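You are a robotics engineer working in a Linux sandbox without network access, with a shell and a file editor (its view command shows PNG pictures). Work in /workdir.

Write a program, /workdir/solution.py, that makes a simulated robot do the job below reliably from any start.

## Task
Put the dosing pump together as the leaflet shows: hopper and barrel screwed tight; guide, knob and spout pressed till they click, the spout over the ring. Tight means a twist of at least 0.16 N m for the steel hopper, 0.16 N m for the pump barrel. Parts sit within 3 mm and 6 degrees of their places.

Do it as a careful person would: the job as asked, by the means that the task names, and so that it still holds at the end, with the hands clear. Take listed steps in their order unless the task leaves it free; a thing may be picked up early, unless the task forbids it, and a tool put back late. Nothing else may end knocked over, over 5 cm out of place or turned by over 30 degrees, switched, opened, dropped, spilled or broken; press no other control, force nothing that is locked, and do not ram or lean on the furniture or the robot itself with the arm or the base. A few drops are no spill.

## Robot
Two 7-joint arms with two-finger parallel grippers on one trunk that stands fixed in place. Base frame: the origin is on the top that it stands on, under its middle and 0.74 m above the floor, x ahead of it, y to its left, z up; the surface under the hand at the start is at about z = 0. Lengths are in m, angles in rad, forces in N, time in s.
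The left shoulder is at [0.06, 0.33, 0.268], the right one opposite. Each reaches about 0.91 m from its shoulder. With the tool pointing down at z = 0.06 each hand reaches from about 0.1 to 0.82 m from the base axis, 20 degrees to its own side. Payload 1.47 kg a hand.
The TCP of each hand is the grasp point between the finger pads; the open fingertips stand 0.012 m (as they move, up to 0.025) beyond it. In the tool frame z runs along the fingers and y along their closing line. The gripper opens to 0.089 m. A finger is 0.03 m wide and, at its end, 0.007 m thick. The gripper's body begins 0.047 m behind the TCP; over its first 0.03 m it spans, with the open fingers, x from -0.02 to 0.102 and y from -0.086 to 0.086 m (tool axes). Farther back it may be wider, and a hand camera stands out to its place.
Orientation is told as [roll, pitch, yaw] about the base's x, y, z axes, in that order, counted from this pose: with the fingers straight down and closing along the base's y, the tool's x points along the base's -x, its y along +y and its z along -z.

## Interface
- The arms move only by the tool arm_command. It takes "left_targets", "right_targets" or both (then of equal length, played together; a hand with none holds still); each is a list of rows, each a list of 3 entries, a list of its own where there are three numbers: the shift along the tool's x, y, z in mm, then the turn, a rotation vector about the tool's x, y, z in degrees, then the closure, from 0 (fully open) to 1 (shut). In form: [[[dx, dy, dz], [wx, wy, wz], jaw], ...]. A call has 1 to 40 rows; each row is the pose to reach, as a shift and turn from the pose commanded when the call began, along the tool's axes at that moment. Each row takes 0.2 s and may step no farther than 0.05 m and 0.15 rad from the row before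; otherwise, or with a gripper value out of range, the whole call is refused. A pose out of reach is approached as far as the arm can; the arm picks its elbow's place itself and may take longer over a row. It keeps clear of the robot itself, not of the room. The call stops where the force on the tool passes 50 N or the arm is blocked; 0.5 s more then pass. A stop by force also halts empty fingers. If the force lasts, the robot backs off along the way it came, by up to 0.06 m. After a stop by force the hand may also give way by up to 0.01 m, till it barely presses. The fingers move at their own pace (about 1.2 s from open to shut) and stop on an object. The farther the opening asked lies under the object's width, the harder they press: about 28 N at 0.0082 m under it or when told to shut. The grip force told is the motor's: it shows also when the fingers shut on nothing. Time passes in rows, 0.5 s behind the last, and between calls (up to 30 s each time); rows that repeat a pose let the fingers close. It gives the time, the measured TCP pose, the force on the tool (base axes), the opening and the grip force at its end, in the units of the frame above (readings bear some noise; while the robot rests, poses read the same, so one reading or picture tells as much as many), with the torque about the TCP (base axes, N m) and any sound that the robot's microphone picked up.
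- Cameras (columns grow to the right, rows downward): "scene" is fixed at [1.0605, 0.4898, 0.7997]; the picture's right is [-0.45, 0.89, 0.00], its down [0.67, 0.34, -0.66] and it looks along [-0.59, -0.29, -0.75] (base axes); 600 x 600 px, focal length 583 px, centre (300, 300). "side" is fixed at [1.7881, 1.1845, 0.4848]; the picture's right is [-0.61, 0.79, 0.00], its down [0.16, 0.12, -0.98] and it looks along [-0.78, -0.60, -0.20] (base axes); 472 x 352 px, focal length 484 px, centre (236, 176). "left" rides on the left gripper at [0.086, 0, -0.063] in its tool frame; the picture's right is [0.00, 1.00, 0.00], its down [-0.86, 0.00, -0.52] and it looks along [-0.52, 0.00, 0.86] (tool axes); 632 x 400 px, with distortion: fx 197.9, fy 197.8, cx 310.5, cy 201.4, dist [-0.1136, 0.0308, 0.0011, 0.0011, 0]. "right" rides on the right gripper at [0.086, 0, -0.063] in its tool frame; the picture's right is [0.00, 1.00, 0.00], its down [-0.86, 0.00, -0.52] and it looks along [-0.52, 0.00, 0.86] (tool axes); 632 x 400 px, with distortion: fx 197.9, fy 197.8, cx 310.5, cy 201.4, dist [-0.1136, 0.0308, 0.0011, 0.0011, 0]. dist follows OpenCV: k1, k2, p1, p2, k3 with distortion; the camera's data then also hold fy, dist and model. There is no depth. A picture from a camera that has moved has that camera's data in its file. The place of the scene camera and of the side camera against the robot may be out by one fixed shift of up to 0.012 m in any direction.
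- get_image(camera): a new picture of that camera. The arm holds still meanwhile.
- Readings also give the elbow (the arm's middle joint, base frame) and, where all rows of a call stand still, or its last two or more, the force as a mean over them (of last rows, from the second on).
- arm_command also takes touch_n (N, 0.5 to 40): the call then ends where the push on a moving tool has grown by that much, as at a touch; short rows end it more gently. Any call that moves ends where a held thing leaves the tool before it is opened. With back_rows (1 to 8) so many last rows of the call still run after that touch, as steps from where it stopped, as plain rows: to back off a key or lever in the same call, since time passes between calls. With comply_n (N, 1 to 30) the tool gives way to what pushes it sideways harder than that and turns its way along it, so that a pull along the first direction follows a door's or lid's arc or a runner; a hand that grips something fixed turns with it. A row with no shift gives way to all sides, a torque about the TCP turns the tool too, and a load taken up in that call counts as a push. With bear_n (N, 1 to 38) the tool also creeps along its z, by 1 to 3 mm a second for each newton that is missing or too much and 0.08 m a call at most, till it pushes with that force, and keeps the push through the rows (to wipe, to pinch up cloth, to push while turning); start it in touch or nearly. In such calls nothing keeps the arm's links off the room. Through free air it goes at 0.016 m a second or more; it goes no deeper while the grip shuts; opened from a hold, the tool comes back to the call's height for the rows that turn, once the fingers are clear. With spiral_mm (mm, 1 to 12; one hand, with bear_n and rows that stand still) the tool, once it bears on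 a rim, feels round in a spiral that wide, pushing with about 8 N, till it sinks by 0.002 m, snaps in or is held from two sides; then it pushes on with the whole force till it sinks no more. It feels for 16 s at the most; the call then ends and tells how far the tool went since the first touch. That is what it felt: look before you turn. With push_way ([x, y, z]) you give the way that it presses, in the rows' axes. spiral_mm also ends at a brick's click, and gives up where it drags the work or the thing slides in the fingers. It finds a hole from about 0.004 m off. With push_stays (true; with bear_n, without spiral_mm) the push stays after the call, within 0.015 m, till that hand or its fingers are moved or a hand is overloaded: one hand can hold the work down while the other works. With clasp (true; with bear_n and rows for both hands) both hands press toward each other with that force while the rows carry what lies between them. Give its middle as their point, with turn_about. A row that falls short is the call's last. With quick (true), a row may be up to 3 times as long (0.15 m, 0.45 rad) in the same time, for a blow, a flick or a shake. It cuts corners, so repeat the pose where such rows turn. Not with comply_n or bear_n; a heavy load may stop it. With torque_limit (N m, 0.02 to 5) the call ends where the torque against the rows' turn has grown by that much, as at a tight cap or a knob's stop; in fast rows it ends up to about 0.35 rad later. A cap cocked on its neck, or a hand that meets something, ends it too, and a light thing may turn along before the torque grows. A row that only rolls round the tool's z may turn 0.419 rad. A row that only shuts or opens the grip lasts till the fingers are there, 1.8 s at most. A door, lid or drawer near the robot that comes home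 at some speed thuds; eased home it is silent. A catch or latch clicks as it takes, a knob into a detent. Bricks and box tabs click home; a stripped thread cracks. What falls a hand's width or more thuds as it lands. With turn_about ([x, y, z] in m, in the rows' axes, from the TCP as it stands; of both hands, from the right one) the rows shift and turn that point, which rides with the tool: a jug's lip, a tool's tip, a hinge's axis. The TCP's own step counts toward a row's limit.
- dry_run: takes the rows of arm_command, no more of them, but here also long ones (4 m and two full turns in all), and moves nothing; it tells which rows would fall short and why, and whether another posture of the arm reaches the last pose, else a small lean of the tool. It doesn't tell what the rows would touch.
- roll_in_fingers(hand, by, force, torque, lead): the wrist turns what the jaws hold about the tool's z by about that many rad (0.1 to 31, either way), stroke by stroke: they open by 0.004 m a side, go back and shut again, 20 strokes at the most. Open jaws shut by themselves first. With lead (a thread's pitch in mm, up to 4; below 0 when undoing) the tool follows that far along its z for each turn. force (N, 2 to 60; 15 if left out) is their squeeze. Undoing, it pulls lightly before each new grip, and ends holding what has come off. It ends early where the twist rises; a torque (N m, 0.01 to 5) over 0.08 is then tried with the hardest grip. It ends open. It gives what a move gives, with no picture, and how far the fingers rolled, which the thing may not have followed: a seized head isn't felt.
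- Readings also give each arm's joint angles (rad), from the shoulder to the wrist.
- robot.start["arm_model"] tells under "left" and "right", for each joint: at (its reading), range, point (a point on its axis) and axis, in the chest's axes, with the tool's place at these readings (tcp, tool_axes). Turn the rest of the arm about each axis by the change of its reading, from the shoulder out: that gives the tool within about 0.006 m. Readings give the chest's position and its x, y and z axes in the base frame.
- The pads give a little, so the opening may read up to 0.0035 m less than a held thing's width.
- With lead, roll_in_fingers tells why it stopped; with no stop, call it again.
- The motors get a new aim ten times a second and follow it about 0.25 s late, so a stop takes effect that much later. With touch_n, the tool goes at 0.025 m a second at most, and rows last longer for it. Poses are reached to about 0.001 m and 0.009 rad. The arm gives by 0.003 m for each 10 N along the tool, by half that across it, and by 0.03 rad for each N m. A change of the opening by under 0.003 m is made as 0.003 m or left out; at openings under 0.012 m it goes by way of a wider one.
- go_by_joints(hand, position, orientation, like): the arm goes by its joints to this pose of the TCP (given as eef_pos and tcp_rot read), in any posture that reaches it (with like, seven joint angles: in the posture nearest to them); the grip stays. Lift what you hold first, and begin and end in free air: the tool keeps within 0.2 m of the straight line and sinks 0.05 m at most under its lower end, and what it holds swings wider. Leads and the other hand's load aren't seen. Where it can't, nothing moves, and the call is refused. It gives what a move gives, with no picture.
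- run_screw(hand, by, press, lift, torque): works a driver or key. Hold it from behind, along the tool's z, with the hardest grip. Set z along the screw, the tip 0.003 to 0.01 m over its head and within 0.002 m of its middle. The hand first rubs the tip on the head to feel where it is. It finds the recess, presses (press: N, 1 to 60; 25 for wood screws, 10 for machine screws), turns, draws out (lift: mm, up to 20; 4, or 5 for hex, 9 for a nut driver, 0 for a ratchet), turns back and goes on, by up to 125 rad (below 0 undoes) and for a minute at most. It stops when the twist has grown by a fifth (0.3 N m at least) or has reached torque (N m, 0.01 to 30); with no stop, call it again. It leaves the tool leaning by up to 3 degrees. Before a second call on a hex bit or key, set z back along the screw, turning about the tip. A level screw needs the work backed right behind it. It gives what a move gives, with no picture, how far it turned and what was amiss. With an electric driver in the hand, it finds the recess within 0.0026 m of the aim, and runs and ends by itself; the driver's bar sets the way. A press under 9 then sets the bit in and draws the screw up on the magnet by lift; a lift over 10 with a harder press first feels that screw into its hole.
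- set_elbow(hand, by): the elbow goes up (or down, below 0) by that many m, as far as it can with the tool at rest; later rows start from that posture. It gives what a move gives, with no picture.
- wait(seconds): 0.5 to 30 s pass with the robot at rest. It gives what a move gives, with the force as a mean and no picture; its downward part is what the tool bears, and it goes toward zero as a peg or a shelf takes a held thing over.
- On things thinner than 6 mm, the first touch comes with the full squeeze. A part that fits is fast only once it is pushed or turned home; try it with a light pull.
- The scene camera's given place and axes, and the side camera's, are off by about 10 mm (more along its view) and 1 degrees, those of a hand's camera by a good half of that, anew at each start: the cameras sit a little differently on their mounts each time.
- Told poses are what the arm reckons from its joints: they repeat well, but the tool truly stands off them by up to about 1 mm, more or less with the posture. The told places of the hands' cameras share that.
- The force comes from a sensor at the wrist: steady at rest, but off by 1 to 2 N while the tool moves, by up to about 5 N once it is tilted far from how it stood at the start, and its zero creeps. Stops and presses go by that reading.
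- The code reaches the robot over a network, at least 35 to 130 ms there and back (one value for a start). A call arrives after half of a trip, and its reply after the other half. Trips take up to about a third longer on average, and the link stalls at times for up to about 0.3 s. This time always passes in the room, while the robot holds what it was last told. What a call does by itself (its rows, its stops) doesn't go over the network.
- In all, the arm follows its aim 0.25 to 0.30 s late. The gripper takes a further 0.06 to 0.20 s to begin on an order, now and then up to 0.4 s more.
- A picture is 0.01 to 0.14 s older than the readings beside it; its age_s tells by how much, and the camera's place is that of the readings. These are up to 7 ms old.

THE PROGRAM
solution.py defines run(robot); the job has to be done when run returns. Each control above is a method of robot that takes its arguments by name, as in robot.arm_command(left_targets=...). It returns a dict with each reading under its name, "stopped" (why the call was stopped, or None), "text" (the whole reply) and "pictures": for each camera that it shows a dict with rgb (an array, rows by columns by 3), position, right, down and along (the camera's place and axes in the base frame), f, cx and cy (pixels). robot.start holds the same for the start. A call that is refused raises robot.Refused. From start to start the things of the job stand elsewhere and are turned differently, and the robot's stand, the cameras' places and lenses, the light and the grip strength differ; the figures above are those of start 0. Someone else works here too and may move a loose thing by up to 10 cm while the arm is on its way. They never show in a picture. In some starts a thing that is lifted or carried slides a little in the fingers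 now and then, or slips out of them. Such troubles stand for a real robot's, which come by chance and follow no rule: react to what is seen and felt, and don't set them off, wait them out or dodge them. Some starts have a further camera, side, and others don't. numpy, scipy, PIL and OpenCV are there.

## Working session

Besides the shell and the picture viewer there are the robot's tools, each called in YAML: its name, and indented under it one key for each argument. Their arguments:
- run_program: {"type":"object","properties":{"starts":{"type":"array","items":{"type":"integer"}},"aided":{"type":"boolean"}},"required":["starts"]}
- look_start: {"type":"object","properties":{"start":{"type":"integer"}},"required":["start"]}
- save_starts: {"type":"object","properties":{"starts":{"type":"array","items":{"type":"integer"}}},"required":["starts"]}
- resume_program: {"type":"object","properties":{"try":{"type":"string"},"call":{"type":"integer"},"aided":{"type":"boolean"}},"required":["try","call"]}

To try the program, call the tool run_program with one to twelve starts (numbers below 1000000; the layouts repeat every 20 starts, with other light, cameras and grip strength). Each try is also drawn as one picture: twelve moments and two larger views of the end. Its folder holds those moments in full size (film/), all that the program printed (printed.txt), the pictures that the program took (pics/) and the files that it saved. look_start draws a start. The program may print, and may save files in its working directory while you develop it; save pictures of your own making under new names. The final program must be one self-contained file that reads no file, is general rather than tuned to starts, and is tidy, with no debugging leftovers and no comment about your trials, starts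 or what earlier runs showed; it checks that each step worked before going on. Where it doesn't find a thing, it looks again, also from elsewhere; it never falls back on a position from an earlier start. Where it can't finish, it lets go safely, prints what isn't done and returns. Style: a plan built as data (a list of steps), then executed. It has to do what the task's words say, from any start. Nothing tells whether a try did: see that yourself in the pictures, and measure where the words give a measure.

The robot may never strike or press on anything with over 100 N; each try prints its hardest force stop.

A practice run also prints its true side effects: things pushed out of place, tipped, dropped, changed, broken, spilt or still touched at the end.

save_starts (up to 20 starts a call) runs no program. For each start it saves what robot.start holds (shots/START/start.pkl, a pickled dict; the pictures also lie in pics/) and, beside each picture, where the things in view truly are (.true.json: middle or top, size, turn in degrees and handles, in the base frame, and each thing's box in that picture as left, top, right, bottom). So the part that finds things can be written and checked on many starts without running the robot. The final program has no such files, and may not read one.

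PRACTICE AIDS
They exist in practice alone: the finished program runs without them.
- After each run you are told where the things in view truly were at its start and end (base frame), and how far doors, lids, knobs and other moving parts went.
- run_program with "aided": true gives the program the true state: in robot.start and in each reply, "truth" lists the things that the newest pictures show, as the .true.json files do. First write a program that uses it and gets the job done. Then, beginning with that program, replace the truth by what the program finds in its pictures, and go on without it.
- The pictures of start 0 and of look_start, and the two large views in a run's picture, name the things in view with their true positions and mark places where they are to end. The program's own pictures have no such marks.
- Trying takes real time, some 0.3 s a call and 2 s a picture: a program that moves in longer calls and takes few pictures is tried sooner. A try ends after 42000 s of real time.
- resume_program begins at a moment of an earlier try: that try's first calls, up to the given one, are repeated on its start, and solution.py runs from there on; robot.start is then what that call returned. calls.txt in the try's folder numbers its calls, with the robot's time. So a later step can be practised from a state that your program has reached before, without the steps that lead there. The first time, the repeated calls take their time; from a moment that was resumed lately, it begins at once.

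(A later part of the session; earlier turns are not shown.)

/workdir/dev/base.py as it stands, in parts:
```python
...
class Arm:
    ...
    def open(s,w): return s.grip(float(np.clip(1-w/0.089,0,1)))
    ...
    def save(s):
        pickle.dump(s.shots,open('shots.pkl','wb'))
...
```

```bash
cd /workdir && sed -n 485,490p src/d_task.py; sed -n 540,680p src/d_task.py; ls runs/072_start143/pics | grep png | awk -F_ '$1>=395 && $1<=480' | tr '\n' ' '
```

```text
                cell, gaps = (0.0, 0.0), {}
            arm.must_go(arm.aim.shifted(0.004 * UP))
            arm.bring(*self.over_seat(self.carried().foot[2], arm.aim.yaw, cell))
        raise Trouble("it does not go into its seat")

    # Fixing it there
                self.fixed = True
                return self.let_go()
            grip = at_height(grip, max(lowest[2], grip[2] - (high - arm.aim.yaw) / (2 * PI) * THREAD_PITCH))
            arm.set_opening(opening)
        raise Trouble("it does not come tight")

    def tighten(self, low, idle):
        """Turns on in small steps, reading the twist at rest; tells whether that came to be tight."""
        arm, twists = self.arm, [0.0]
        while arm.aim.yaw > low - 0.05 and len(twists) < 30 and (len(twists) < 6 or max(twists[-3:]) > 0.06):
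            arm.must_go(Pose(arm.aim.place, arm.aim.yaw - 0.035, 0.0), dwell=2)
            twists.append(arm.twist - idle)
            if min(twists[-2:]) >= TIGHT or twists[-1] >= 1.5 * TIGHT:
                return True
        return False

    def press(self):
        """Sets the fingertips on the part, turns it the right way and presses ever harder till it snaps home."""
        arm, step = self.arm, self.step
        place = self.inspect(step.loose)
        grip = self.go_over_seat(step.presses)
        pose = grip.pose(replace(place, foot=self.seat(step.loose).foot), arm.aim.yaw)
        arm.set_opening(grip.opening)
        arm.bring(np.zeros(3), pose.place + 0.02 * UP, pose.yaw, pose.tilt)
        arm.go(arm.aim.shifted(-0.02 * UP), stride=0.002, touch_n=4)
        if not step.is_round:
            arm.set_opening(0)
            if abs(arm.width - grip.width) > 0.003:
                raise Trouble("the fingers did not get hold of it")
            arm.must_go(grip.pose(self.seat(step.loose), pose.yaw), swing=0.05, dwell=1)
        if arm.go(arm.aim.shifted(-0.012 * UP), stride=0.002, touch_n=4):
            raise Trouble("the fingertips did not meet it")
        for force in (10, 18, 25, 31, 38, 38):
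            if not arm.snapped:
                arm.push_down(force)
        if not arm.snapped:
            arm.push_on()
        self.fixed = arm.snapped
        arm.relax()
        if not self.fixed:
            raise Trouble("it does not click")
        self.let_go()
        arm.set_opening(step.grips[0].opening)

    # Whole steps

    def attempt(self):
        """Does whatever is left of the step, and checks the outcome."""
        step = self.step
        if not self.seated and step.part not in self.places:
            self.survey()
        if not self.seated:
            self.fetch()
            self.lower(self.carry())
            self.let_go()
        if step.screwed and not self.fixed:
            self.screw()
        if step.presses and not self.fixed:
            self.press()
        self.inspect(step.home)

    def recover(self):
        """Gets the hand clear after a trouble, with the part if it still holds that."""
        arm, step = self.arm, self.step
        if self.hold and arm.width > self.held_width() / 2:
            arm.go(arm.aim.shifted(max(0.01, step.entry + 0.015 - self.carried().foot[2]) * UP), stride=0.02)
            return
        if step.part in self.places and (self.hold or self.places[step.part].foot[2] < step.loose - 0.01):
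            del self.places[step.part]
        self.let_go()

    def do(self, step):
        self.step, self.hold, self.bad_yaws = step, None, []
        self.seated = self.felt = self.fixed = self.arm.snapped = False
        for attempts_left in reversed(range(ATTEMPTS)):
            try:
                self.attempt()
                break
            except Trouble as trouble:
                print(f"{step.part}: {trouble}")
                self.recover()
                if not attempts_left:
                    raise
        self.add_to_pump(step)

    def add_to_pump(self, step):
        del self.things[step.part]
        self.places.pop(step.part, None)
        pump = self.things[PUMP]
        self.things[PUMP] = replace(pump, shape=pump.shape + SHAPES[step.part].shifted((*step.seat, step.home)))
        if step.part == "hopper lid":
            self.things[PUMP] = replace(self.things[PUMP], mark=SHAPES[step.part], marked_at=(*step.seat, step.home))

    def withdraw(self):
        """Sets a part that is still held back where it stood, and takes the hand clear of the pump."""
        arm = self.arm
        if self.hold:
            self.set_down([self.places[self.step.part]])
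        arm.go(replace(arm.aim, place=at_height(arm.aim.place, max(arm.aim.place[2], OVER_THE_PUMP + 0.06))).drawn_in())


def run(robot):
    right = Arm(robot, "right", robot.start)
    job = None
    to_do = list(PLAN)
    try:
        right.park(RIGHT_HAND_REST)
        job = Assembly(Arm(robot, "left", right.reading))
        while to_do:
            job.do(to_do[0])
            print(f"{to_do.pop(0).part}: done")
    except Trouble as trouble:
        print(f"Not done: {', '.join(step.part for step in to_do)} ({trouble})")
    try:
        if job:
            job.withdraw()
    except Trouble as trouble:
        print(f"The hand is not clear of the work ({trouble})")
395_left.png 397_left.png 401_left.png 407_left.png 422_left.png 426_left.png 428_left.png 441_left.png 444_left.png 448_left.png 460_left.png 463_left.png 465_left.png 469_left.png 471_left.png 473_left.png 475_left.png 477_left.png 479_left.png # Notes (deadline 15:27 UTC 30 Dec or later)
Leaflet: valve into end boss (as it stands), hopper screwed over it, lid, barrel on middle boss, piston, guide, knob, spout (over ring). Same in all layouts.
Start 9 can't be simulated. shots/N has starts 0..19. Only the left arm is needed; park right arm first (up z .45, then [.33,-.40,.45]).
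Layout: pump tray ~(.235-.30,.22) yaw~180, base (.45-.56,.17-.285) any yaw, hopper tray (.68-.80,.23-.27), leaflet y<0.07 height .265
Arm posture drifts in null space with arm_command (joint 1 end) -> use go_by_joints(like=)
Left q7 = yaw - azimuth + pi (limit 3.054) -> keep yaw-azimuth in (-6.19,-0.09), middle -pi = camera on the outer side. Vertical-tool reach 0.72 from shoulder (.06,.33): lid & hopper need a tilted grasp.
Vertical tool needs r>=~0.22 from shoulder (q4 limit) -> spout (r .14-.19) needs tilt. Gripper = xArm G1: finger pivot y = w/2+.026 (+.012 radius), .049..037 behind TCP; tips .012(open)..025(shut) beyond TCP.
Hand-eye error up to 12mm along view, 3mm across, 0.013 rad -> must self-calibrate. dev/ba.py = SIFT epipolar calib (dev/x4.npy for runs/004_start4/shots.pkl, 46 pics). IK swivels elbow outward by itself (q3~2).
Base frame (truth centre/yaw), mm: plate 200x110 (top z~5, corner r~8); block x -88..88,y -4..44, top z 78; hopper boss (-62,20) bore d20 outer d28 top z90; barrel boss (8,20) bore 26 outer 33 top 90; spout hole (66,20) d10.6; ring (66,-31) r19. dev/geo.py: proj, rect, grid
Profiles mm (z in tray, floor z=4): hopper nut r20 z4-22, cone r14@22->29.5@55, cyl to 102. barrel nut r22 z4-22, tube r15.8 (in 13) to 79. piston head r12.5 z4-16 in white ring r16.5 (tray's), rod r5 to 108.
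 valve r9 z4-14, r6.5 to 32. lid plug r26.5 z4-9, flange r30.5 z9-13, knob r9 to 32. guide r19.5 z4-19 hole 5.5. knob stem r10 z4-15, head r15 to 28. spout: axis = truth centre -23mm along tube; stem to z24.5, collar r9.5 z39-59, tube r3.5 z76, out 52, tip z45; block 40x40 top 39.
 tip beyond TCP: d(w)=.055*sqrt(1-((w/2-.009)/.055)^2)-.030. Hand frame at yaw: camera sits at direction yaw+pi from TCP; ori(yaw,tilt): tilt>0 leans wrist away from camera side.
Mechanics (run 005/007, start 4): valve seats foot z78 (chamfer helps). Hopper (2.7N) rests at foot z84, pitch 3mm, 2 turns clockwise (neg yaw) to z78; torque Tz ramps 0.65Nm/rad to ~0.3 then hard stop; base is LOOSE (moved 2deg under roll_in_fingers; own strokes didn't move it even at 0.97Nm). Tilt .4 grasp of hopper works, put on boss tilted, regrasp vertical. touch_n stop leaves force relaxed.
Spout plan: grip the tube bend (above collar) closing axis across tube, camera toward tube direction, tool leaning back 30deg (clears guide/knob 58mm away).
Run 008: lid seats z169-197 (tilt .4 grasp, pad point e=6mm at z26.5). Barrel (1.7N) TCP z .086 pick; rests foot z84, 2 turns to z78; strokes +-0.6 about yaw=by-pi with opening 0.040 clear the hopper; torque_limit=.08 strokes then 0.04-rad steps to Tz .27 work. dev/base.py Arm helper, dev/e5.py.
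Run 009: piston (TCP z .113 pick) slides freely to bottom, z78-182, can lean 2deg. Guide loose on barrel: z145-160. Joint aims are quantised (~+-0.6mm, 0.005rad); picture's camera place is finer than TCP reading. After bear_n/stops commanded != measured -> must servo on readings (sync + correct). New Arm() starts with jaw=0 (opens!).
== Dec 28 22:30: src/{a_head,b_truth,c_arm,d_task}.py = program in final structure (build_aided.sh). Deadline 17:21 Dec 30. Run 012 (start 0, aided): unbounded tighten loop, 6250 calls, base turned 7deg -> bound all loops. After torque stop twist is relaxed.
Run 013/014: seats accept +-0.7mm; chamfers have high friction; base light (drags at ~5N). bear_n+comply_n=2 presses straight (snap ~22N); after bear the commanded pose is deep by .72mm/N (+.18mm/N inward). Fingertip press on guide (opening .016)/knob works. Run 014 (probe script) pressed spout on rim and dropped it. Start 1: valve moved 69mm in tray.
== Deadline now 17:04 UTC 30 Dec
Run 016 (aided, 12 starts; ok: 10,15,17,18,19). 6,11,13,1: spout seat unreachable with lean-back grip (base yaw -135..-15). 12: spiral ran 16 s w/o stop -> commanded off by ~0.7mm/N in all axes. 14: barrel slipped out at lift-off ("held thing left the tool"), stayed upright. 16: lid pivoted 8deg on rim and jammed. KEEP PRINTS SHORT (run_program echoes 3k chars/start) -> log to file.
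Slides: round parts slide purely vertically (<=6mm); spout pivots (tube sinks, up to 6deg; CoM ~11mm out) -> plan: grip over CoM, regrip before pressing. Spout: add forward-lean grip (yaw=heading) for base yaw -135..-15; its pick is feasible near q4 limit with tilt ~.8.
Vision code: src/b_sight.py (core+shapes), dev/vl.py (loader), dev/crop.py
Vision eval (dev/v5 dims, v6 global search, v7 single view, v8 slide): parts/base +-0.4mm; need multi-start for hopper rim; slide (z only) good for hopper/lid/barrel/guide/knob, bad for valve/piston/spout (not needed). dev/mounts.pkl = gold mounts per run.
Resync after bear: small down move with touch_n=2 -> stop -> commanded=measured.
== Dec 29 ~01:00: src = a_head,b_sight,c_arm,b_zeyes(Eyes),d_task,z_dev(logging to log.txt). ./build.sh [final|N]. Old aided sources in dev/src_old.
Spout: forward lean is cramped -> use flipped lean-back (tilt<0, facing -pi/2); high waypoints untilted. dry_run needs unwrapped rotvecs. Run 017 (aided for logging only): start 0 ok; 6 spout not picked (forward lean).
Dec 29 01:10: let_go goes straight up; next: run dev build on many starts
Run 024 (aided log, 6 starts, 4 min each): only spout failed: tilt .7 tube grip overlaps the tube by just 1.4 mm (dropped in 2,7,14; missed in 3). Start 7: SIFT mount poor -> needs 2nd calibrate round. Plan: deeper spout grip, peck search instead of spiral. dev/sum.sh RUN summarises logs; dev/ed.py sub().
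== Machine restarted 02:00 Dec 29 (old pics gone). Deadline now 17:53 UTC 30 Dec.
Run 025 (experiment): deeper off-axis tube grip jammed the spout in its holder, lifted and spilled the tray (start 18). Run 026: collar grip lifts cleanly; each slide (1 per ~25 s in slide starts) = tilt +3deg, yaw +-4deg. -> carry by collar, let go, press by tube (self-aligns).
```

```bash
cd /workdir && cat src/a_head.py; cat src/z_dev.py
```

```text
"""Assembles the dosing pump with the left hand, guided by that hand's camera.

PLAN lists the leaflet's steps. For each one the part is found by fitting its outline to pictures, carried to its
seat, lowered by touch, screwed or pressed where the leaflet says so, and checked by sight. A step that goes wrong
is taken up again from a fresh look.
"""
from copy import copy
from dataclasses import dataclass, replace
from itertools import combinations, pairwise, product
from operator import itemgetter

import cv2
import numpy as np
from scipy.optimize import least_squares
from scipy.spatial.transform import Rotation

PI = np.pi
UP = np.array([0.0, 0.0, 1.0])

# The robot. Lengths are in m, angles in rad, forces in N.
SHOULDER = np.array([0.06, 0.33, 0.268])
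TOOL_DOWN = np.diag([-1.0, 1.0, -1.0])
FULL_OPENING = 0.089
FINGER_REACH = 0.025  # how far the fingertips may stand beyond the TCP
CAMERA_PLACE = np.array([0.086, 0.0, -0.063])
RIGHT_HAND_REST = np.array([0.33, -0.40, 0.45])
LOW_ELBOW = 0.46  # the elbow's height with the upper arm swung well aside
HIGH_PLACE = np.array([0.45, 0.33, 0.42])  # where the left hand is free to turn over ...
EASY_POSTURE = [0.0, -0.3, 0.0, 1.7, 0.0, 1.4, 0.0]  # ... into these joint angles

# Seeing.
MOUNT_SPREAD = np.array([0.004, 0.004, 0.008, 0.012, 0.012, 0.012])  # how far the camera may sit off its told place
SIGHT = 0.42                         # the distance up to which the camera shows a part well
GLIMPSED, SEEN, SURE, PLAIN = 0.24, 0.32, 0.42, 0.50  # shares of an outline that lie on edges of the picture
WORK_AREA = (0.12, 0.04, 0.92, 0.46)  # least x and y, greatest x and y
LEAFLET_FOOT, LEAFLET_SLOPE = 0.10, 0.7  # it keeps to y < foot - slope * z
VIEWPOINTS = [  # x, y, z, swivel of the wrist, tilt
    (0.40, 0.30, 0.27, 2.0, 0.3), (0.30, 0.22, 0.22, 0.6, 0.2), (0.44, 0.22, 0.22, 0.0, 0.3),
    (0.66, 0.27, 0.20, 0.0, 0.4), (0.66, 0.22, 0.20, -1.2, 0.3), (0.54, 0.22, 0.20, -2.6, 0.0),
    (0.52, 0.20, 0.20, -1.4, 0.0), (0.55, 0.22, 0.20, 0.0, 0.0), (0.50, 0.24, 0.20, 1.4, 0.0)]

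# The pump. Seats are given in the frame of its base plate.
PUMP = "pump base"
HOPPER_SEAT = (-0.062, 0.020)
BARREL_SEAT = (0.008, 0.020)
SPOUT_SEAT = (0.066, 0.020)
NOZZLE_REST = np.array([0.0, 0.065, -0.021])  # from the spout's entry to where its nozzle stands on the pump
TRAY_FLOOR, SPOUT_HOLDER = 0.004, 0.0245  # heights at which the parts stand at first
OVER_LOOSE_PARTS, OVER_THE_PUMP = 0.125, 0.225
RELEASE = 0.010  # how far the fingers open to come off a part
THREAD_PITCH = 0.003
TIGHT = 0.22  # N m, with a margin over the 0.16 asked for
ATTEMPTS = 6
PECKS = 32    # tries at finding the way into a seat ...
FEELERS = [(0.0009 * (i + j % 2 / 2), 0.0008 * j)  # ... on this honeycomb, along the pads and across them
           for i in range(-7, 8) for j in range(-4, 5)]
TILTS = np.arange(-0.55, 1.21, 0.05)  # at which the hand can work near the table


@dataclass(frozen=True)
class Grip:
    """A way to put the fingers on a part."""
    width: float          # between the fingers
    opening: float        # of the fingers on their way in
    pad: float            # height over the part's foot at which the pads meet it
    depth: float = 0.0    # distance of that point from the fingertips
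    tilt: float = 0.0     # of the hand, when the part is upright
    facing: float = None  # the hand's yaw against a part that isn't round or that lies on its side
    aside: float = 0.0    # how far off the pads' middle the part sits, away from the camera
    rest: float = 0.0     # the lean at which the hand sets the part down

    def may_swivel(self, place):
        return self.facing is None or place.lean > 3

    def pose(self, place, yaw):
        """The hand's pose on a part at a place, at or near a yaw."""
        if not self.may_swivel(place):
            yaw += wrap(place.yaw + self.facing - yaw)
        tilt = self.tilt + place.lean * np.sin(self.facing or 0.0)
        pad = np.array([-self.aside, 0, fingertip(self.width) - self.depth])
        return Pose.putting(pad, place.world(self.pad * UP), yaw, tilt)

    def tilted(self, tilt, aside=0.0, facing=None):
        """With the hand at a tilt, and so much higher that the fingertips' lower corners keep off a flange."""
        rise = 0.013 * abs(np.sin(tilt)) - aside * np.sin(tilt)
        return replace(self, tilt=tilt, aside=aside, facing=facing, pad=self.pad + rise)

    def from_above(self, more_tilts=()):
        return [self] + [self.tilted(tilt, 0.008) for tilt in (0.25, 0.4, 0.55, *more_tilts)]

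    def from_behind(self, tilts, skews=(0.0,)):
        """With the hand leaning away from the spout's tube, its camera on either side."""
        return [self.tilted(side * tilt, facing=side * PI / 2 - skew)
                for side in (1, -1) for tilt in tilts for skew in skews]


@dataclass(frozen=True)
class Step:
    """One panel of the leaflet: a part, where it goes, how to hold it and how it is fixed."""
    part: str
    seat: tuple
    entry: float           # height of the part's foot where it first meets its seat
    loose: float           # ... where it comes to rest
    home: float            # ... once it is fixed
    grips: list            # to carry it by
    screwed: bool = False
    presses: list = ()     # the grips that press it till it clicks
    slack: float = 0.0     # allowance for a slide in the fingers, where the camera can't measure that
    gauged: bool = False   # whether a longer slide is measured by touch
    heft: float = np.inf   # a greater load means that its holder comes along

    @property
    def width(self):
        return self.grips[0].width

    @property
    def is_round(self):
        return self.grips[0].facing is None


PLAN = [
    Step("inlet valve", HOPPER_SEAT, 0.090, 0.078, 0.078, Grip(0.013, 0.035, 0.018, 0.0075).from_above((-0.2, -0.35)),
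         slack=0.006, gauged=True),
    Step("steel hopper", HOPPER_SEAT, 0.106, 0.084, 0.078, Grip(0.059, 0.089, 0.078, 0.012).from_above(), screwed=True),
    Step("hopper lid", HOPPER_SEAT, 0.176, 0.1695, 0.1695, Grip(0.018, 0.044, 0.0185, 0.006).from_above()),
    Step("pump barrel", BARREL_SEAT, 0.090, 0.084, 0.078, Grip(0.0316, 0.055, 0.067, 0.009).from_above(), screwed=True),
    Step("pump piston", BARREL_SEAT, 0.153, 0.078, 0.078, Grip(0.010, 0.035, 0.092, 0.012).from_above(), slack=0.024),
    Step("rod guide", BARREL_SEAT, 0.182, 0.146, 0.145, Grip(0.039, 0.060, 0.008, 0.006).from_above(),
         presses=[Grip(0.017, 0.017, 0.021)]),
    Step("piston knob", BARREL_SEAT, 0.182, 0.175, 0.174, Grip(0.030, 0.052, 0.018, 0.014).from_above(),
         presses=[Grip(0.0, 0.0, 0.030)]),
    Step("filling spout", SPOUT_SEAT, 0.078, 0.065, 0.064,
         Grip(0.019, 0.040, 0.0202, 0.003).from_behind((0.46, 0.54, 0.62, 0.7), (0.0, 0.15, 0.3)),
         presses=Grip(0.0064, 0.016, 0.0340).from_behind((0.52, 0.58)), slack=0.003, heft=1.6),
]


class Trouble(Exception):
    """A move or a check went wrong; the step may be tried again."""


def wrap(angle):
    return (angle + PI) % (2 * PI) - PI


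def turn(*vector):
    return Rotation.from_rotvec(vector).as_matrix()


def level(angle):
    return np.array([np.cos(angle), np.sin(angle), 0.0])


def at_height(point, z):
    return np.array([point[0], point[1], z])


@dataclass(frozen=True)
class Place:
    """Where a thing is: the middle of its foot, and its axes."""
    foot: np.ndarray
    axes: np.ndarray

    @property
    def yaw(self):
        return np.arctan2(self.axes[1, 0], self.axes[0, 0])

    @property
    def lean(self):
        return np.arctan2(np.hypot(*self.axes[:2, 2]), self.axes[2, 2])

    @property
    def is_lying(self):
        return np.sin(self.lean) > 0.5

    @property
    def surroundings(self):
        return *self.foot[:2] - 0.12, *self.foot[:2] + 0.12

    def world(self, points):
        return self.foot + points @ self.axes.T

    def local(self, points):
        return (points - self.foot) @ self.axes

    def moved(self, x=0.0, y=0.0, yaw=0.0, z=0.0, lean=0.0):
        return Place(self.foot + [x, y, z], turn(0, 0, yaw) @ self.axes @ turn(-lean, 0, 0))


def standing(foot, yaw=0.0, lean=0.0):
    return Place(np.array(foot, float), np.eye(3)).moved(yaw=yaw, lean=lean)




# ---- development logging
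import functools,time as _t
_L=open('log.txt','w'); _S={'n':0,'T':{},'pic':0}
def _log(*a): print(*a,file=_L,flush=True)
def _r(x,k=1000): return np.round(np.array(x,float)*k,1).tolist()
def _truth(o):
    t=o.get('truth') or []
    for x in (t['things'] if isinstance(t,dict) else t): _S['T'][x['name']]=x
def _tr(name):
    t=_S['T'].get('dosing pump base' if name==PUMP else name)
    return '' if not t else 'TRUE %s y%s t%s z%s'%(_r(t['centre'][:2]),t['yaw'],t['tilt'],_r(t['foot_top_z']))
def _wrap(cls,name,after=None):
    f=getattr(cls,name)
    @functools.wraps(f)
    def g(s,*a,**k):
        if not after: _log('#%d %s'%(_S['n'],name), s.step.part if name=='attempt' else '')
        o=f(s,*a,**k)
        if after: after(s,o,*a,**k)
        return o
    setattr(cls,name,g)
def _cmd(s,o,rows,**k):
    l=s.reading; _truth(l); j=_S.get('job')
    if (k and ('touch_n' not in k or len(rows)<9)) or l['stopped'] or 'heard' in l['text'] or 'reach' in l['text']:
        ex=[x[:110] for x in l['text'].split('\n') if not x.startswith(('left_','right_','chest','clock','left joints','stopped'))]
        _log('   #%d t%.0f'%(_S['n'],l['clock']),' '.join('%s=%s'%(a[:6],b) for a,b in k.items() if a!='push_way'),'p',_r(s.place),'rot',np.round(s.read('tcp_rot'),2).tolist(),'F',_r(s.force,1),'Tz %.2f w%.1f q6 %.2f'%(s.twist,1000*s.width,s.read('joint angles')[5]),'foot %s'%_r(j.carried().foot) if j and j.hold else '',(l['stopped'] or '')[13:50],ex or '')
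_wrap(Arm,'command',_cmd)
_wrap(Arm,'swing_elbow',lambda s,o,by:_log('    elbow %.2f'%by,np.round(s.read('elbow'),2).tolist(),np.round(s.read('joint angles'),2).tolist()))
_wrap(Arm,'unwind',lambda s,o:_log('    UNWIND',_r(s.place),np.round(s.read('joint angles'),2).tolist(),s.reading['text'][:200].replace('\n',' | ')))
_wrap(Eyes,'follow',lambda s,o,sh,p,v:_S.get('quiet') or _log('     follow',len(v),_r(o[0].foot),'y%.1f'%np.degrees(o[0].yaw),'share %.2f'%o[1]))
_wrap(Eyes,'rise',lambda s,o,*a:_log('     rise %.1f share %.2f'%(1000*o[0],o[1]),_tr(_S['job'].step.part)))
_wrap(Eyes,'swing',lambda s,o,*a:_log('     swing %.1f share %.2f'%(np.degrees(o[0]),o[1]),_tr(_S['job'].step.part)))
_find=Eyes.find
def _f(s,*a,**k):
    _S['quiet']=1; o=_find(s,*a,**k); _S['quiet']=0; _log('     FIND',_r(o[0].foot),'y%.1f'%np.degrees(o[0].yaw),'lean %.0f'%np.degrees(o[0].lean),'share %.2f'%o[1]); return o
Eyes.find=_f
_wrap(Assembly,'spot',lambda s,o,n,v:_log('    spot',n,'pic',_S['pic'],'moved %.1f'%(1000*o),_tr(n)))
_wrap(Assembly,'sink',lambda s,o:_log('    DOWN' if o<=s.step.slack+.002 else '    RIM',s.step.part,_r(s.carried().foot),'seat',_r(s.seat(s.step.loose).foot),_tr(s.step.part),'' if s.step.is_round else np.round(s.arm.read('joint angles')[[2,4,5]],2).tolist()))
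_wrap(Assembly,'ease_in',lambda s,o:_log('    EASE',_r(s.carried().foot),_tr(s.step.part)))
_wrap(Assembly,'swing_upright',lambda s,o:_log('    SWUNG',_tr(s.step.part)))
_wrap(Assembly,'choose_grip',lambda s,o:_log('    grip tilt %.2f'%o[0].tilt,o[0].facing and round(o[0].facing,2),'world %.2f w%.0f rest %.2f'%(o[1].tilt,1000*o[0].width,o[0].rest),'swivel %.2f'%(o[1].yaw-easy_yaw(o[1].place))))
_wrap(Assembly,'tighten',lambda s,o,l,idle:_log('    tighten',o,'%.2f'%(s.arm.twist-idle)))
_take=Assembly.take
def _tk(s,*a):
    f=s.arm.force; _take(s,*a); _log('    weight %.2f'%(f-s.arm.force)[2],_tr(s.step.part))
Assembly.take=_tk
_wrap(Eyes,'calibrate',lambda s,o,*a:_log('  mount',_r(s.mount)))
_wrap(Assembly,'locate_fallen',lambda s,o,n,a,v:_log('    FALLEN',n in s.places and (_r(s.places[n].world(BODIES[n].shape.top/2*UP)),round(np.degrees(s.places[n].lean))),_tr(n)))
for _n in 'attempt survey take set_down gauge carry lower inspect screw press recover withdraw'.split(): _wrap(Assembly,_n)
_init=Assembly.__init__
def _i(s,arm):
    _init(s,arm); _S['job']=s
    for st in _SKIP: s.add_to_pump(st)
Assembly.__init__=_i
def _first(s,o,v):
    if _SKIP:
        t=_S['T']['washed hopper tray']; c=standing([*t['centre'][:2],0],np.radians(t['yaw']))
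        s.first_places.update({'inlet valve':standing(c.world(np.array([.045,-.065,0]))),'steel hopper':standing(c.world(np.array([-.03,.055,0])))})
_wrap(Assembly,'get_bearings',_first)
_run=run; _SKIP=[]
def run(robot):
    global PLAN,print
    _truth(robot.start)
    for name in('arm_command','dry_run','get_image','set_elbow','go_by_joints'):
        def w(f=getattr(robot,name),name=name,**k):
            _S['n']+=1
            if _S['n']>1500: raise RuntimeError('too many calls')
            o=f(**k)
            if name=='get_image': _S['pic']+=1; _truth(o)
            if name=='dry_run' and 'every row is in' not in o['text']: _log('    dry:',o['text'][:260].replace('\n',' | '))
            return o
        setattr(robot,name,w)
    import builtins
    def print(*a,**k):
        if k: return builtins.print(*a,**k)
        builtins.print('PRINT',*a,file=_L,flush=True)
        if not a[0].endswith(': done'): builtins.print(*a)
    if robot.start['clock']>1: _SKIP[:]=PLAN[:RESUME_AT]; PLAN=PLAN[RESUME_AT:]
    _run(robot); _log('end calls',_S['n'],'t',_S['job'].arm.reading['clock'],'cpu %.0f'%_t.process_time())
```

```bash
cd /workdir && python3 - <<'E'
from PIL import Image, ImageDraw
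import glob
P='runs/072_start143/pics/'
ns=[422,426,428,441,444,448,460,463,465]
W=Image.new('RGB',(632*3,400*3))
for i,n in enumerate(ns):
    im=Image.open(P+f'{n}_left.png').convert('RGB'); ImageDraw.Draw(im).text((5,5),str(n),fill='yellow')
    W.paste(im,(632*(i%3),400*(i//3)))
W.save('view/m143.png')
E
cat runs/072_start143/pics/448_left.json; ls runs/072_start143/pics/*.png | wc -l; grep -c get_image runs/072_start143/calls.txt; ls runs/072_start143/film
```

```text
{"position": [0.5565, 0.3158, 0.2201], "right": [-0.4599, -0.888, 0.0036], "down": [-0.888, 0.4599, -0.0052], "along": [0.003, -0.0056, -1.0], "f": 197.9, "cx": 310.5, "cy": 201.4, "fy": 197.8, "dist": [-0.1136, 0.0308, 0.0011, 0.0011, 0], "model": "radial", "age_s": 0.032}154
150
00_0s.png
01_61s.png
02_98s.png
03_126s.png
04_182s.png
05_262s.png
06_359s.png
07_497s.png
08_684s.png
09_805s.png
10_944s.png
11_1093s.png
```

View /workdir/view/m143.png

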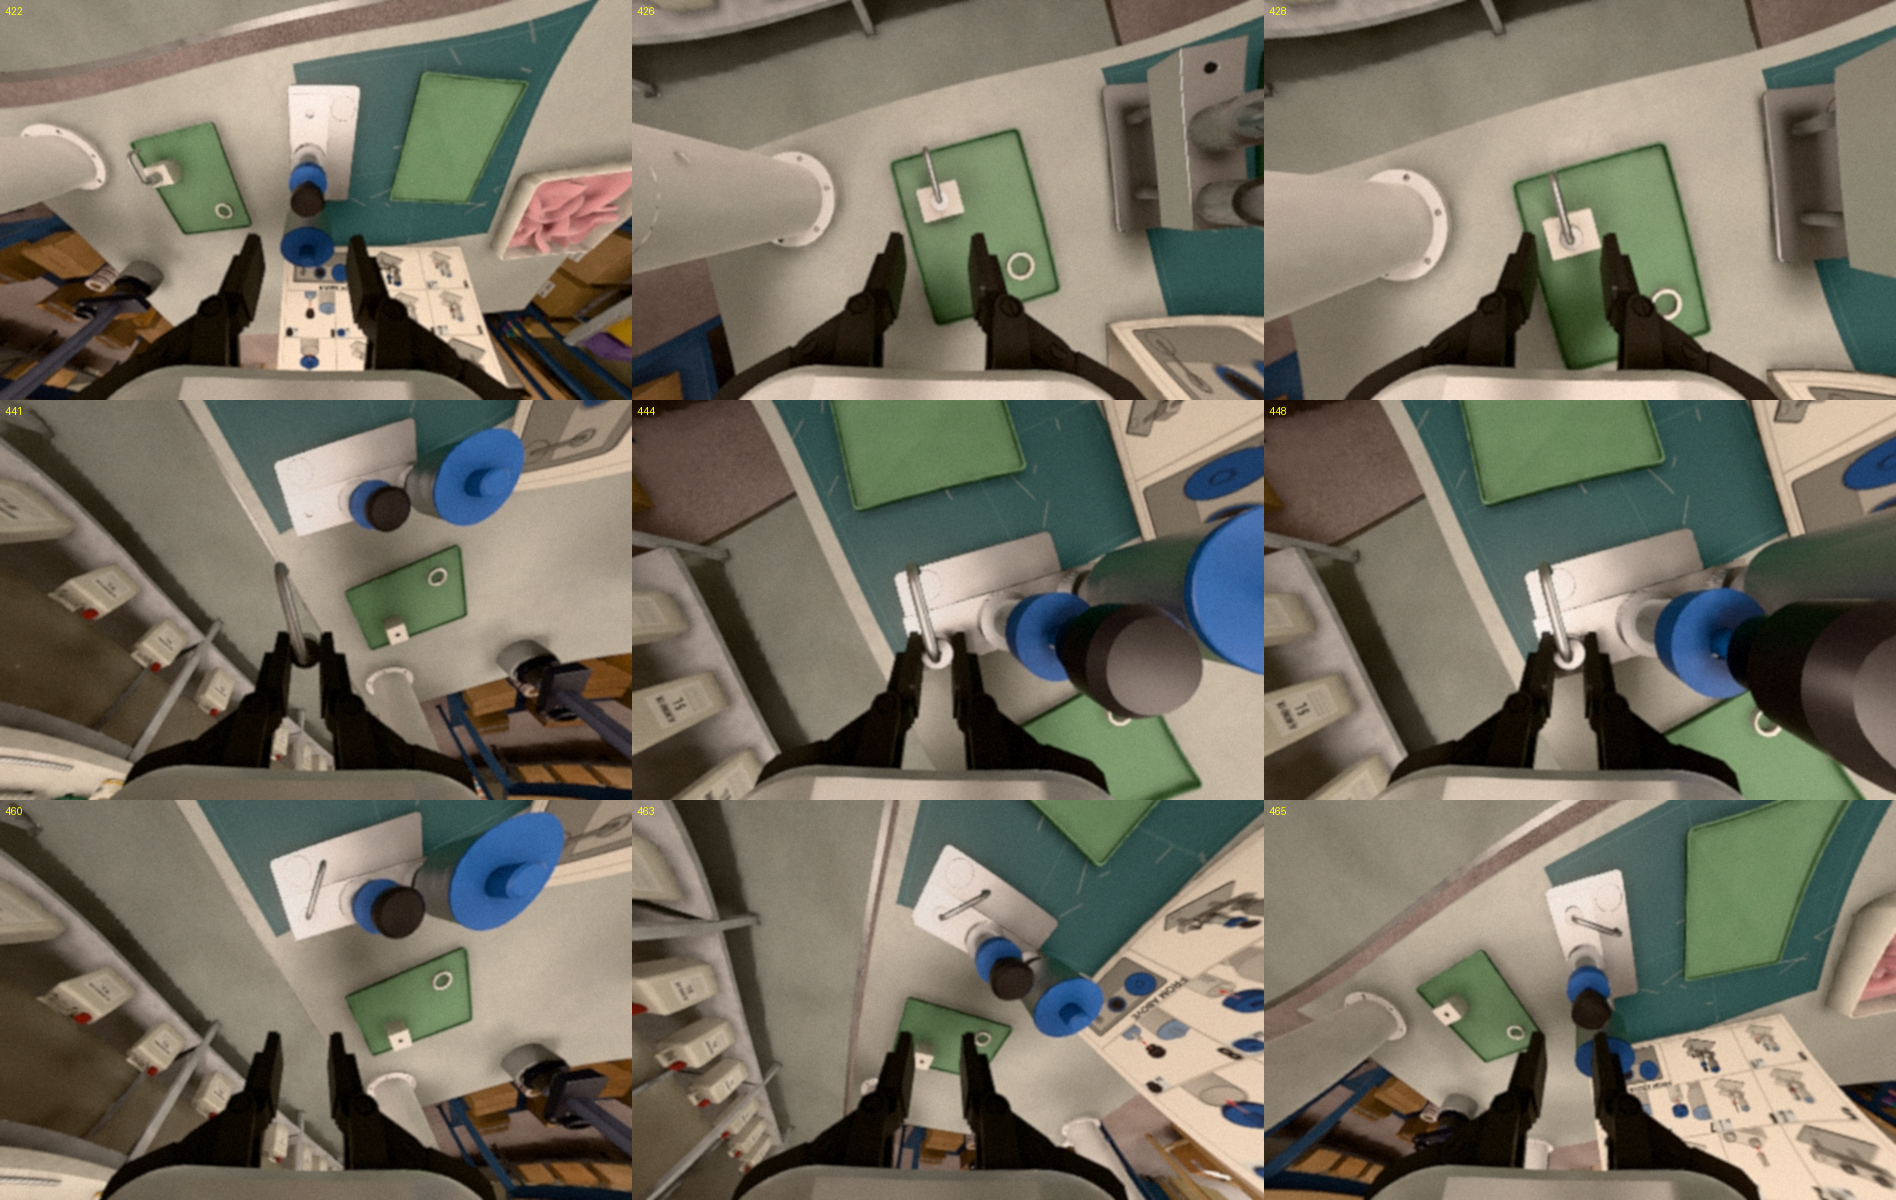

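```bash
cd /workdir && cat src/b_zeyes.py src/c_arm.py
```

```text
# Finding things

@dataclass(frozen=True)
class Thing:
    """A shape and the ways in which it may stand. One that isn't round is found by a round mark on it."""
    shape: Shape
    stances: list
    mark: Shape = None
    marked_at: tuple = (0.0, 0.0, 0.0)


def in_sight(views, place):
    return [view for view in views if np.linalg.norm(view.place - place.foot) < SIGHT]


class Eyes:
    """Finds things in the pictures of a hand's camera."""

    def __init__(self, arm):
        self.arm, self.mount = arm, np.zeros(6)

    def look(self):
        return View(self.arm.picture()).without(self.arm.fingers(), self.mount)

    def fit(self, shape, guesses, views, spread=(0.003, 0.003, 0.03), **options):
        """The best of the places that a shape settles in from several guesses, and the share of it that is seen."""
        fits = []
        for guess in guesses:
            change, share = adjust(lambda x: [(view, shape, guess.moved(*x), self.mount) for view in views],
                                   spread, **options)
            fits.append((guess.moved(*change), share * colouring(shape, guess.moved(*change), views, self.mount)))
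        return max(fits, key=itemgetter(1))

    def follow(self, shape, place, views):
        """The place of a shape that stands within a few mm of the given one, and the share of it that is seen."""
        views = in_sight(views, place)
        near = self.fit(shape, [place], views)
        farther = self.fit(shape, [place.moved(*0.0025 * level(way)[:2]) for way in np.arange(4) * PI / 2], views)
        return farther if farther[1] > near[1] + 0.03 else near

    def rise(self, shape, place, views, rises):
        """How much higher than the given place a shape stands, and the share of it that is seen."""
        found, share = self.fit(shape, [place.moved(z=z) for z in rises], views, (0.0003, 0.0003, 0.003, 0.004),
                                reaches=(2.5, 2, 1.5, 1.5))
        return found.foot[2] - place.foot[2], share

    def swing(self, shape, place, views):
        """How far a shape is turned from the given place, and the share of it that is seen."""
        guesses = [place.moved(yaw=yaw) for yaw in np.arange(-0.3, 0.31, 0.1)]
        found, share = self.fit(shape, guesses, views, (0.0005, 0.0005, 0.1))
        return wrap(found.yaw - place.yaw), share

    def turned_about_mark(self, thing, mark, views):
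        """The likeliest place of a thing whose mark is at the given point."""
        places = [standing(mark - turn(0, 0, yaw) @ thing.marked_at, yaw) for yaw in np.arange(-PI, PI, 0.05)]
        return max(places, key=lambda place: likeness(thing.shape, place, np.zeros((1, 3)), views, self.mount)[0])

    def settle(self, shape, place, views):
        """Like follow, for a round part that has come to rest on anything low: its height and lean are open too."""
        views = in_sight(views, place)
        guesses, spread = [place, place.moved(z=-TRAY_FLOOR)], [0.003, 0.003, 0.05, 0.003]
        if place.is_lying:
            guesses.append(place.moved(*shape.top * place.axes[:2, 2], yaw=PI))
            spread.append(0.06)
        place, share = self.fit(shape, [self.fit(shape, guesses, views, spread)[0]], views, spread)
        in_view = sum(view.clear[view.cells(view.outline(shape, place, self.mount)[1])].mean() for view in views)
        return place, share * ramp(in_view, 0.5, 2.0)

    def find(self, thing, area, views, taken=(), refine=None):
        """The place of a thing within an area, and the share of it that is seen."""
        shape, stances = thing.mark or thing.shape, [stance.moved(z=thing.marked_at[2]) for stance in thing.stances]
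        fits = []
        for place in search(shape, stances, area, taken, views, self.mount):
            if thing.mark:
                place = self.turned_about_mark(thing, self.fit(shape, [place], views)[0].foot, views)
            fits.append((refine or self.follow)(thing.shape, place, views))
        return max(fits, key=itemgetter(1))

    def calibrate(self, things, views):
        """Refines the camera's mount together with the places of known shapes."""
        pairs = [(index, view) for index, (_, place) in enumerate(things) for view in in_sight(views, place)]
        mount = self.mount

        def sightings(x):
            places = [place.moved(*change) for (_, place), change in zip(things, x[6:].reshape(-1, 3))]
            return [(view, things[index][0], places[index], mount + x[:6]) for index, view in pairs]

        change, _ = adjust(sightings, [*MOUNT_SPREAD, *(0.003, 0.003, 0.03) * len(things)])
        self.mount = mount + change[:6]


# The arm

def azimuth(point):
    return np.arctan2(point[1] - SHOULDER[1], point[0] - SHOULDER[0])


def easy_yaw(point):
    """The yaw at which the wrist is in the middle of its range, the camera facing outward."""
    return azimuth(point) - PI


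def fingertip(width):
    """How far the fingertips stand beyond the TCP at this opening."""
    return np.sqrt(0.055 ** 2 - (width / 2 - 0.009) ** 2) - 0.030


@dataclass(frozen=True)
class Pose:
    """A pose of the TCP. A tilt leans the wrist away from the camera's side."""
    place: np.ndarray
    yaw: float
    tilt: float

    @property
    def axes(self):
        return turn(0, 0, self.yaw) @ turn(0, self.tilt, 0) @ TOOL_DOWN

    @staticmethod
    def putting(tool_point, target, yaw, tilt):
        """The pose that brings a point of the tool frame to the target."""
        return Pose(target - Pose(target, yaw, tilt).axes @ tool_point, yaw, tilt)

    def shifted(self, shift):
        return Pose(self.place + shift, self.yaw, self.tilt)

    def way_to(self, goal, stride, swing):
        count = int(max(1, np.ceil(np.linalg.norm(goal.place - self.place) / stride),
                        np.ceil(np.hypot(goal.yaw - self.yaw, goal.tilt - self.tilt) / swing)))
        return [Pose(self.place + (goal.place - self.place) * s, self.yaw + (goal.yaw - self.yaw) * s,
                     self.tilt + (goal.tilt - self.tilt) * s) for s in np.arange(1, count + 1) / count]

    @property
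    def leeway(self):
        """How far the pose lies within the arm's reach."""
        along = self.axes[:, 2]
        to_shoulder = SHOULDER - (self.place - 0.247 * along)
        depth = to_shoulder @ along
        span = np.hypot(depth, np.linalg.norm(to_shoulder - depth * along) - 0.076)
        return min(span - 0.16, 0.646 - span, PI + 0.1 - abs(self.yaw - easy_yaw(self.place)))

    def raised(self, z):
        """The highest pose straight above, up to a height, that the arm reaches."""
        rises = np.arange(z - self.place[2], 0.0, -0.005)
        return next((pose for pose in (self.shifted(rise * UP) for rise in rises) if pose.leeway > 0.002), self)

    def drawn_in(self):
        """The nearest pose on the level line through the shoulder that the arm reaches with ease."""
        outward = level(azimuth(self.place))
        shifts = sorted(np.arange(-0.2, 0.15, 0.005), key=abs)
        return next((pose for pose in (self.shifted(s * outward) for s in shifts) if pose.leeway > 0.017), self)

    def outline(self, opening):
        """Points on the outside of the gripper, its camera and the wrist."""
        tip, half = fingertip(opening), opening / 2
        corners = [(0.015, half + 0.007, tip), (0.015, half + 0.012, tip - 0.030), (0.016, half + 0.030, tip - 0.048),
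                   (0.016, half + 0.038, tip - 0.060), (0.025, 0.060, -0.075), (0.040, 0.050, -0.110),
                   (0.045, 0.040, -0.155), (0.050, 0.040, -0.200), (0.050, 0.040, -0.245), (0.050, 0.040, -0.290)]
        points = [(sx * x, sy * y, z) for x, y, z in corners for sx in (-1, 0, 1) for sy in (-1, 1)]
        points += [(x, y, -0.047) for x in (0.065, 0.085, 0.105) for y in (-0.024, 0.0, 0.024)]
        return self.place + np.array(points) @ self.axes.T


class Arm:
    """Drives one arm by absolute poses and keeps its latest readings."""

    def __init__(self, robot, side, reading):
        self.robot, self.side, self.reading = robot, side, reading
        self.jaw = self.jaw_for(self.width)
        self.snapped = False  # set when a catch is heard
        self.aim = Pose(self.place, self.read("joint angles")[6] + easy_yaw(self.place) if side == "left" else 0.0, 0.0)
        self.resume()

    def read(self, name):
        return np.array(self.reading[f"{self.side}_{name}"])

    @property
    def place(self):
        return self.read("eef_pos")

    @property
    def axes(self):
        return Rotation.from_euler("xyz", self.read("tcp_rot")).as_matrix() @ TOOL_DOWN

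    @property
    def force(self):
        return self.read("contact_force")

    @property
    def twist(self):
        return float(self.read("wrist_torque")[2])

    @property
    def width(self):
        return float(self.read("grip_width"))

    @property
    def is_gripping(self):
        return self.jaw == 1

    @property
    def is_wrist_flipped(self):
        *_, roll, bend, _ = self.read("joint angles")
        return bend < 0 or abs(roll) > 2

    @staticmethod
    def jaw_for(opening):
        return float(np.clip(1 - opening / FULL_OPENING, 0, 1))

    def resume(self):
        """Takes the measured pose for the commanded one."""
        _, tilt, yaw = self.read("tcp_rot")
        self.aim = Pose(self.place, self.aim.yaw + wrap(yaw - self.aim.yaw), tilt)
        self.aim_axes = self.axes

    def rows(self, poses):
        into_tool, rows, last = self.aim_axes.T, [], np.zeros(3)
        for pose in poses:
            short = Rotation.from_matrix(into_tool @ pose.axes).as_rotvec(degrees=True)
            long = short * (1 - 360 / max(np.linalg.norm(short), 1e-9))
            last = long if np.linalg.norm(long - last) < np.linalg.norm(short - last) - 90 else short
            rows.append([(1000 * into_tool @ (pose.place - self.aim.place)).tolist(), last.tolist(), self.jaw])
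        return rows

    def call(self, control, **arguments):
        try:
            self.reading = control(**arguments)
        except self.robot.Refused as refusal:
            raise Trouble(f"a move was refused ({refusal})") from refusal
        self.snapped |= "snap" in self.reading["text"].partition("heard:")[2]

    def command(self, rows, **options):
        self.call(self.robot.arm_command, **{f"{self.side}_targets": rows}, **options)

    def swing_elbow(self, by):
        """Swings the elbow up or down while the tool stays where it is."""
        self.call(self.robot.set_elbow, hand=self.side, by=float(by))
        self.resume()

    def park(self, place):
        """Goes up as far as it gets, then aside to a place; by the joints if it must."""
        self.go(replace(self.aim, place=at_height(self.place, place[2])))
        if not self.go(Pose(place, 0.0, 0.0)):
            self.call(self.robot.go_by_joints, hand=self.side, position=place.tolist(), orientation=[0.0, 0.0, 0.0])

    def unwind(self):
        """Goes by the joints into the easy posture."""
        self.call(self.robot.go_by_joints, hand=self.side, position=HIGH_PLACE.tolist(), orientation=[0.0, 0.0, PI],
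                  like=EASY_POSTURE)
        self.aim = Pose(HIGH_PLACE, easy_yaw(HIGH_PLACE), 0.0)
        self.resume()

    def picture(self):
        return self.robot.get_image(camera=self.side)["pictures"][self.side]

    def fingers(self):
        """The corners of the fingers' links."""
        tip, half = fingertip(self.width), self.width / 2
        links = ([(half, tip), (half + 0.007, tip), (half + 0.012, tip - 0.03), (half, tip - 0.035)],
                 [(half, tip - 0.03), (half + 0.013, tip - 0.025), (half + 0.038, tip - 0.04),
                  (half + 0.045, tip - 0.06), (0.07, -0.05), (half, -0.05)],
                 [(0, -0.04), (0.09, -0.04), (0, -0.06), (0.09, -0.06)])
        return [self.place + np.array([(x, side * y, z) for y, z in link for x in (-0.015, 0.015)]) @ self.axes.T
                for link in links for side in (-1, 1)]

    def way(self, goals, stride, swing):
        poses = [self.aim]
        for goal in goals:
            poses += poses[-1].way_to(goal, stride, swing)
        return poses[1:]

    def go(self, *goals, stride=0.04, swing=0.13, dwell=0, **options):
        """Moves through the goals; tells whether it got to the last one."""
        poses = self.way(goals, stride, swing)
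        poses += poses[-1:] * dwell
        while poses:
            batch, poses = poses[:22], poses[22:]
            self.command(self.rows(batch), **options)
            self.aim, self.aim_axes = batch[-1], batch[-1].axes
            off = np.linalg.norm(self.place - self.aim.place) + 0.1 * np.linalg.norm(self.axes - self.aim_axes)
            if self.reading["stopped"] or off > 0.012:
                self.resume()
                return False
        return True

    def must_go(self, *goals, **options):
        if not self.go(*goals, **options):
            raise Trouble(f"the arm stopped short ({self.reading['stopped'] or 'out of reach'})")

    def can_go(self, *goals):
        try:
            reply = self.robot.dry_run(**{f"{self.side}_targets": self.rows(self.way(goals, 0.5, 1.0))})
        except self.robot.Refused:
            return False
        return "every row is in reach" in reply["text"]

    def bring(self, tool_point, target, yaw, tilt, within=0.0005):
        """Sets a point of the tool frame on the target, correcting by the readings."""
        goal = Pose.putting(tool_point, target, yaw, tilt)
        self.must_go(goal, dwell=1)
        for _ in range(4):
            miss = target - (self.place + self.axes @ tool_point)
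            if np.linalg.norm(miss * [1, 1, 0.5]) < within and np.linalg.norm(self.axes - goal.axes) < 0.012:
                break
            self.resume()
            self.must_go(goal, dwell=1)

    def set_opening(self, opening):
        self.jaw = self.jaw_for(opening)
        self.command([[[0, 0, 0], [0, 0, 0], self.jaw]])

    def push_down(self, force):
        down = (self.axes.T @ -UP).tolist()
        self.command([[[0, 0, 0], [0, 0, 0], self.jaw]] * 6, bear_n=force, comply_n=2, push_way=down)
        self.resume()

    def push_on(self, **options):
        """Aims 6 mm deeper than the arm does now."""
        self.command([[(self.axes.T @ UP * -depth).tolist(), [0, 0, 0], self.jaw] for depth in (2, 4, 6)], **options)
        self.resume()

    def relax(self):
        """Ends a push: after a stop by touch the arm holds the pose that it is in."""
        if not self.reading["stopped"]:
            self.push_on(touch_n=2)
```

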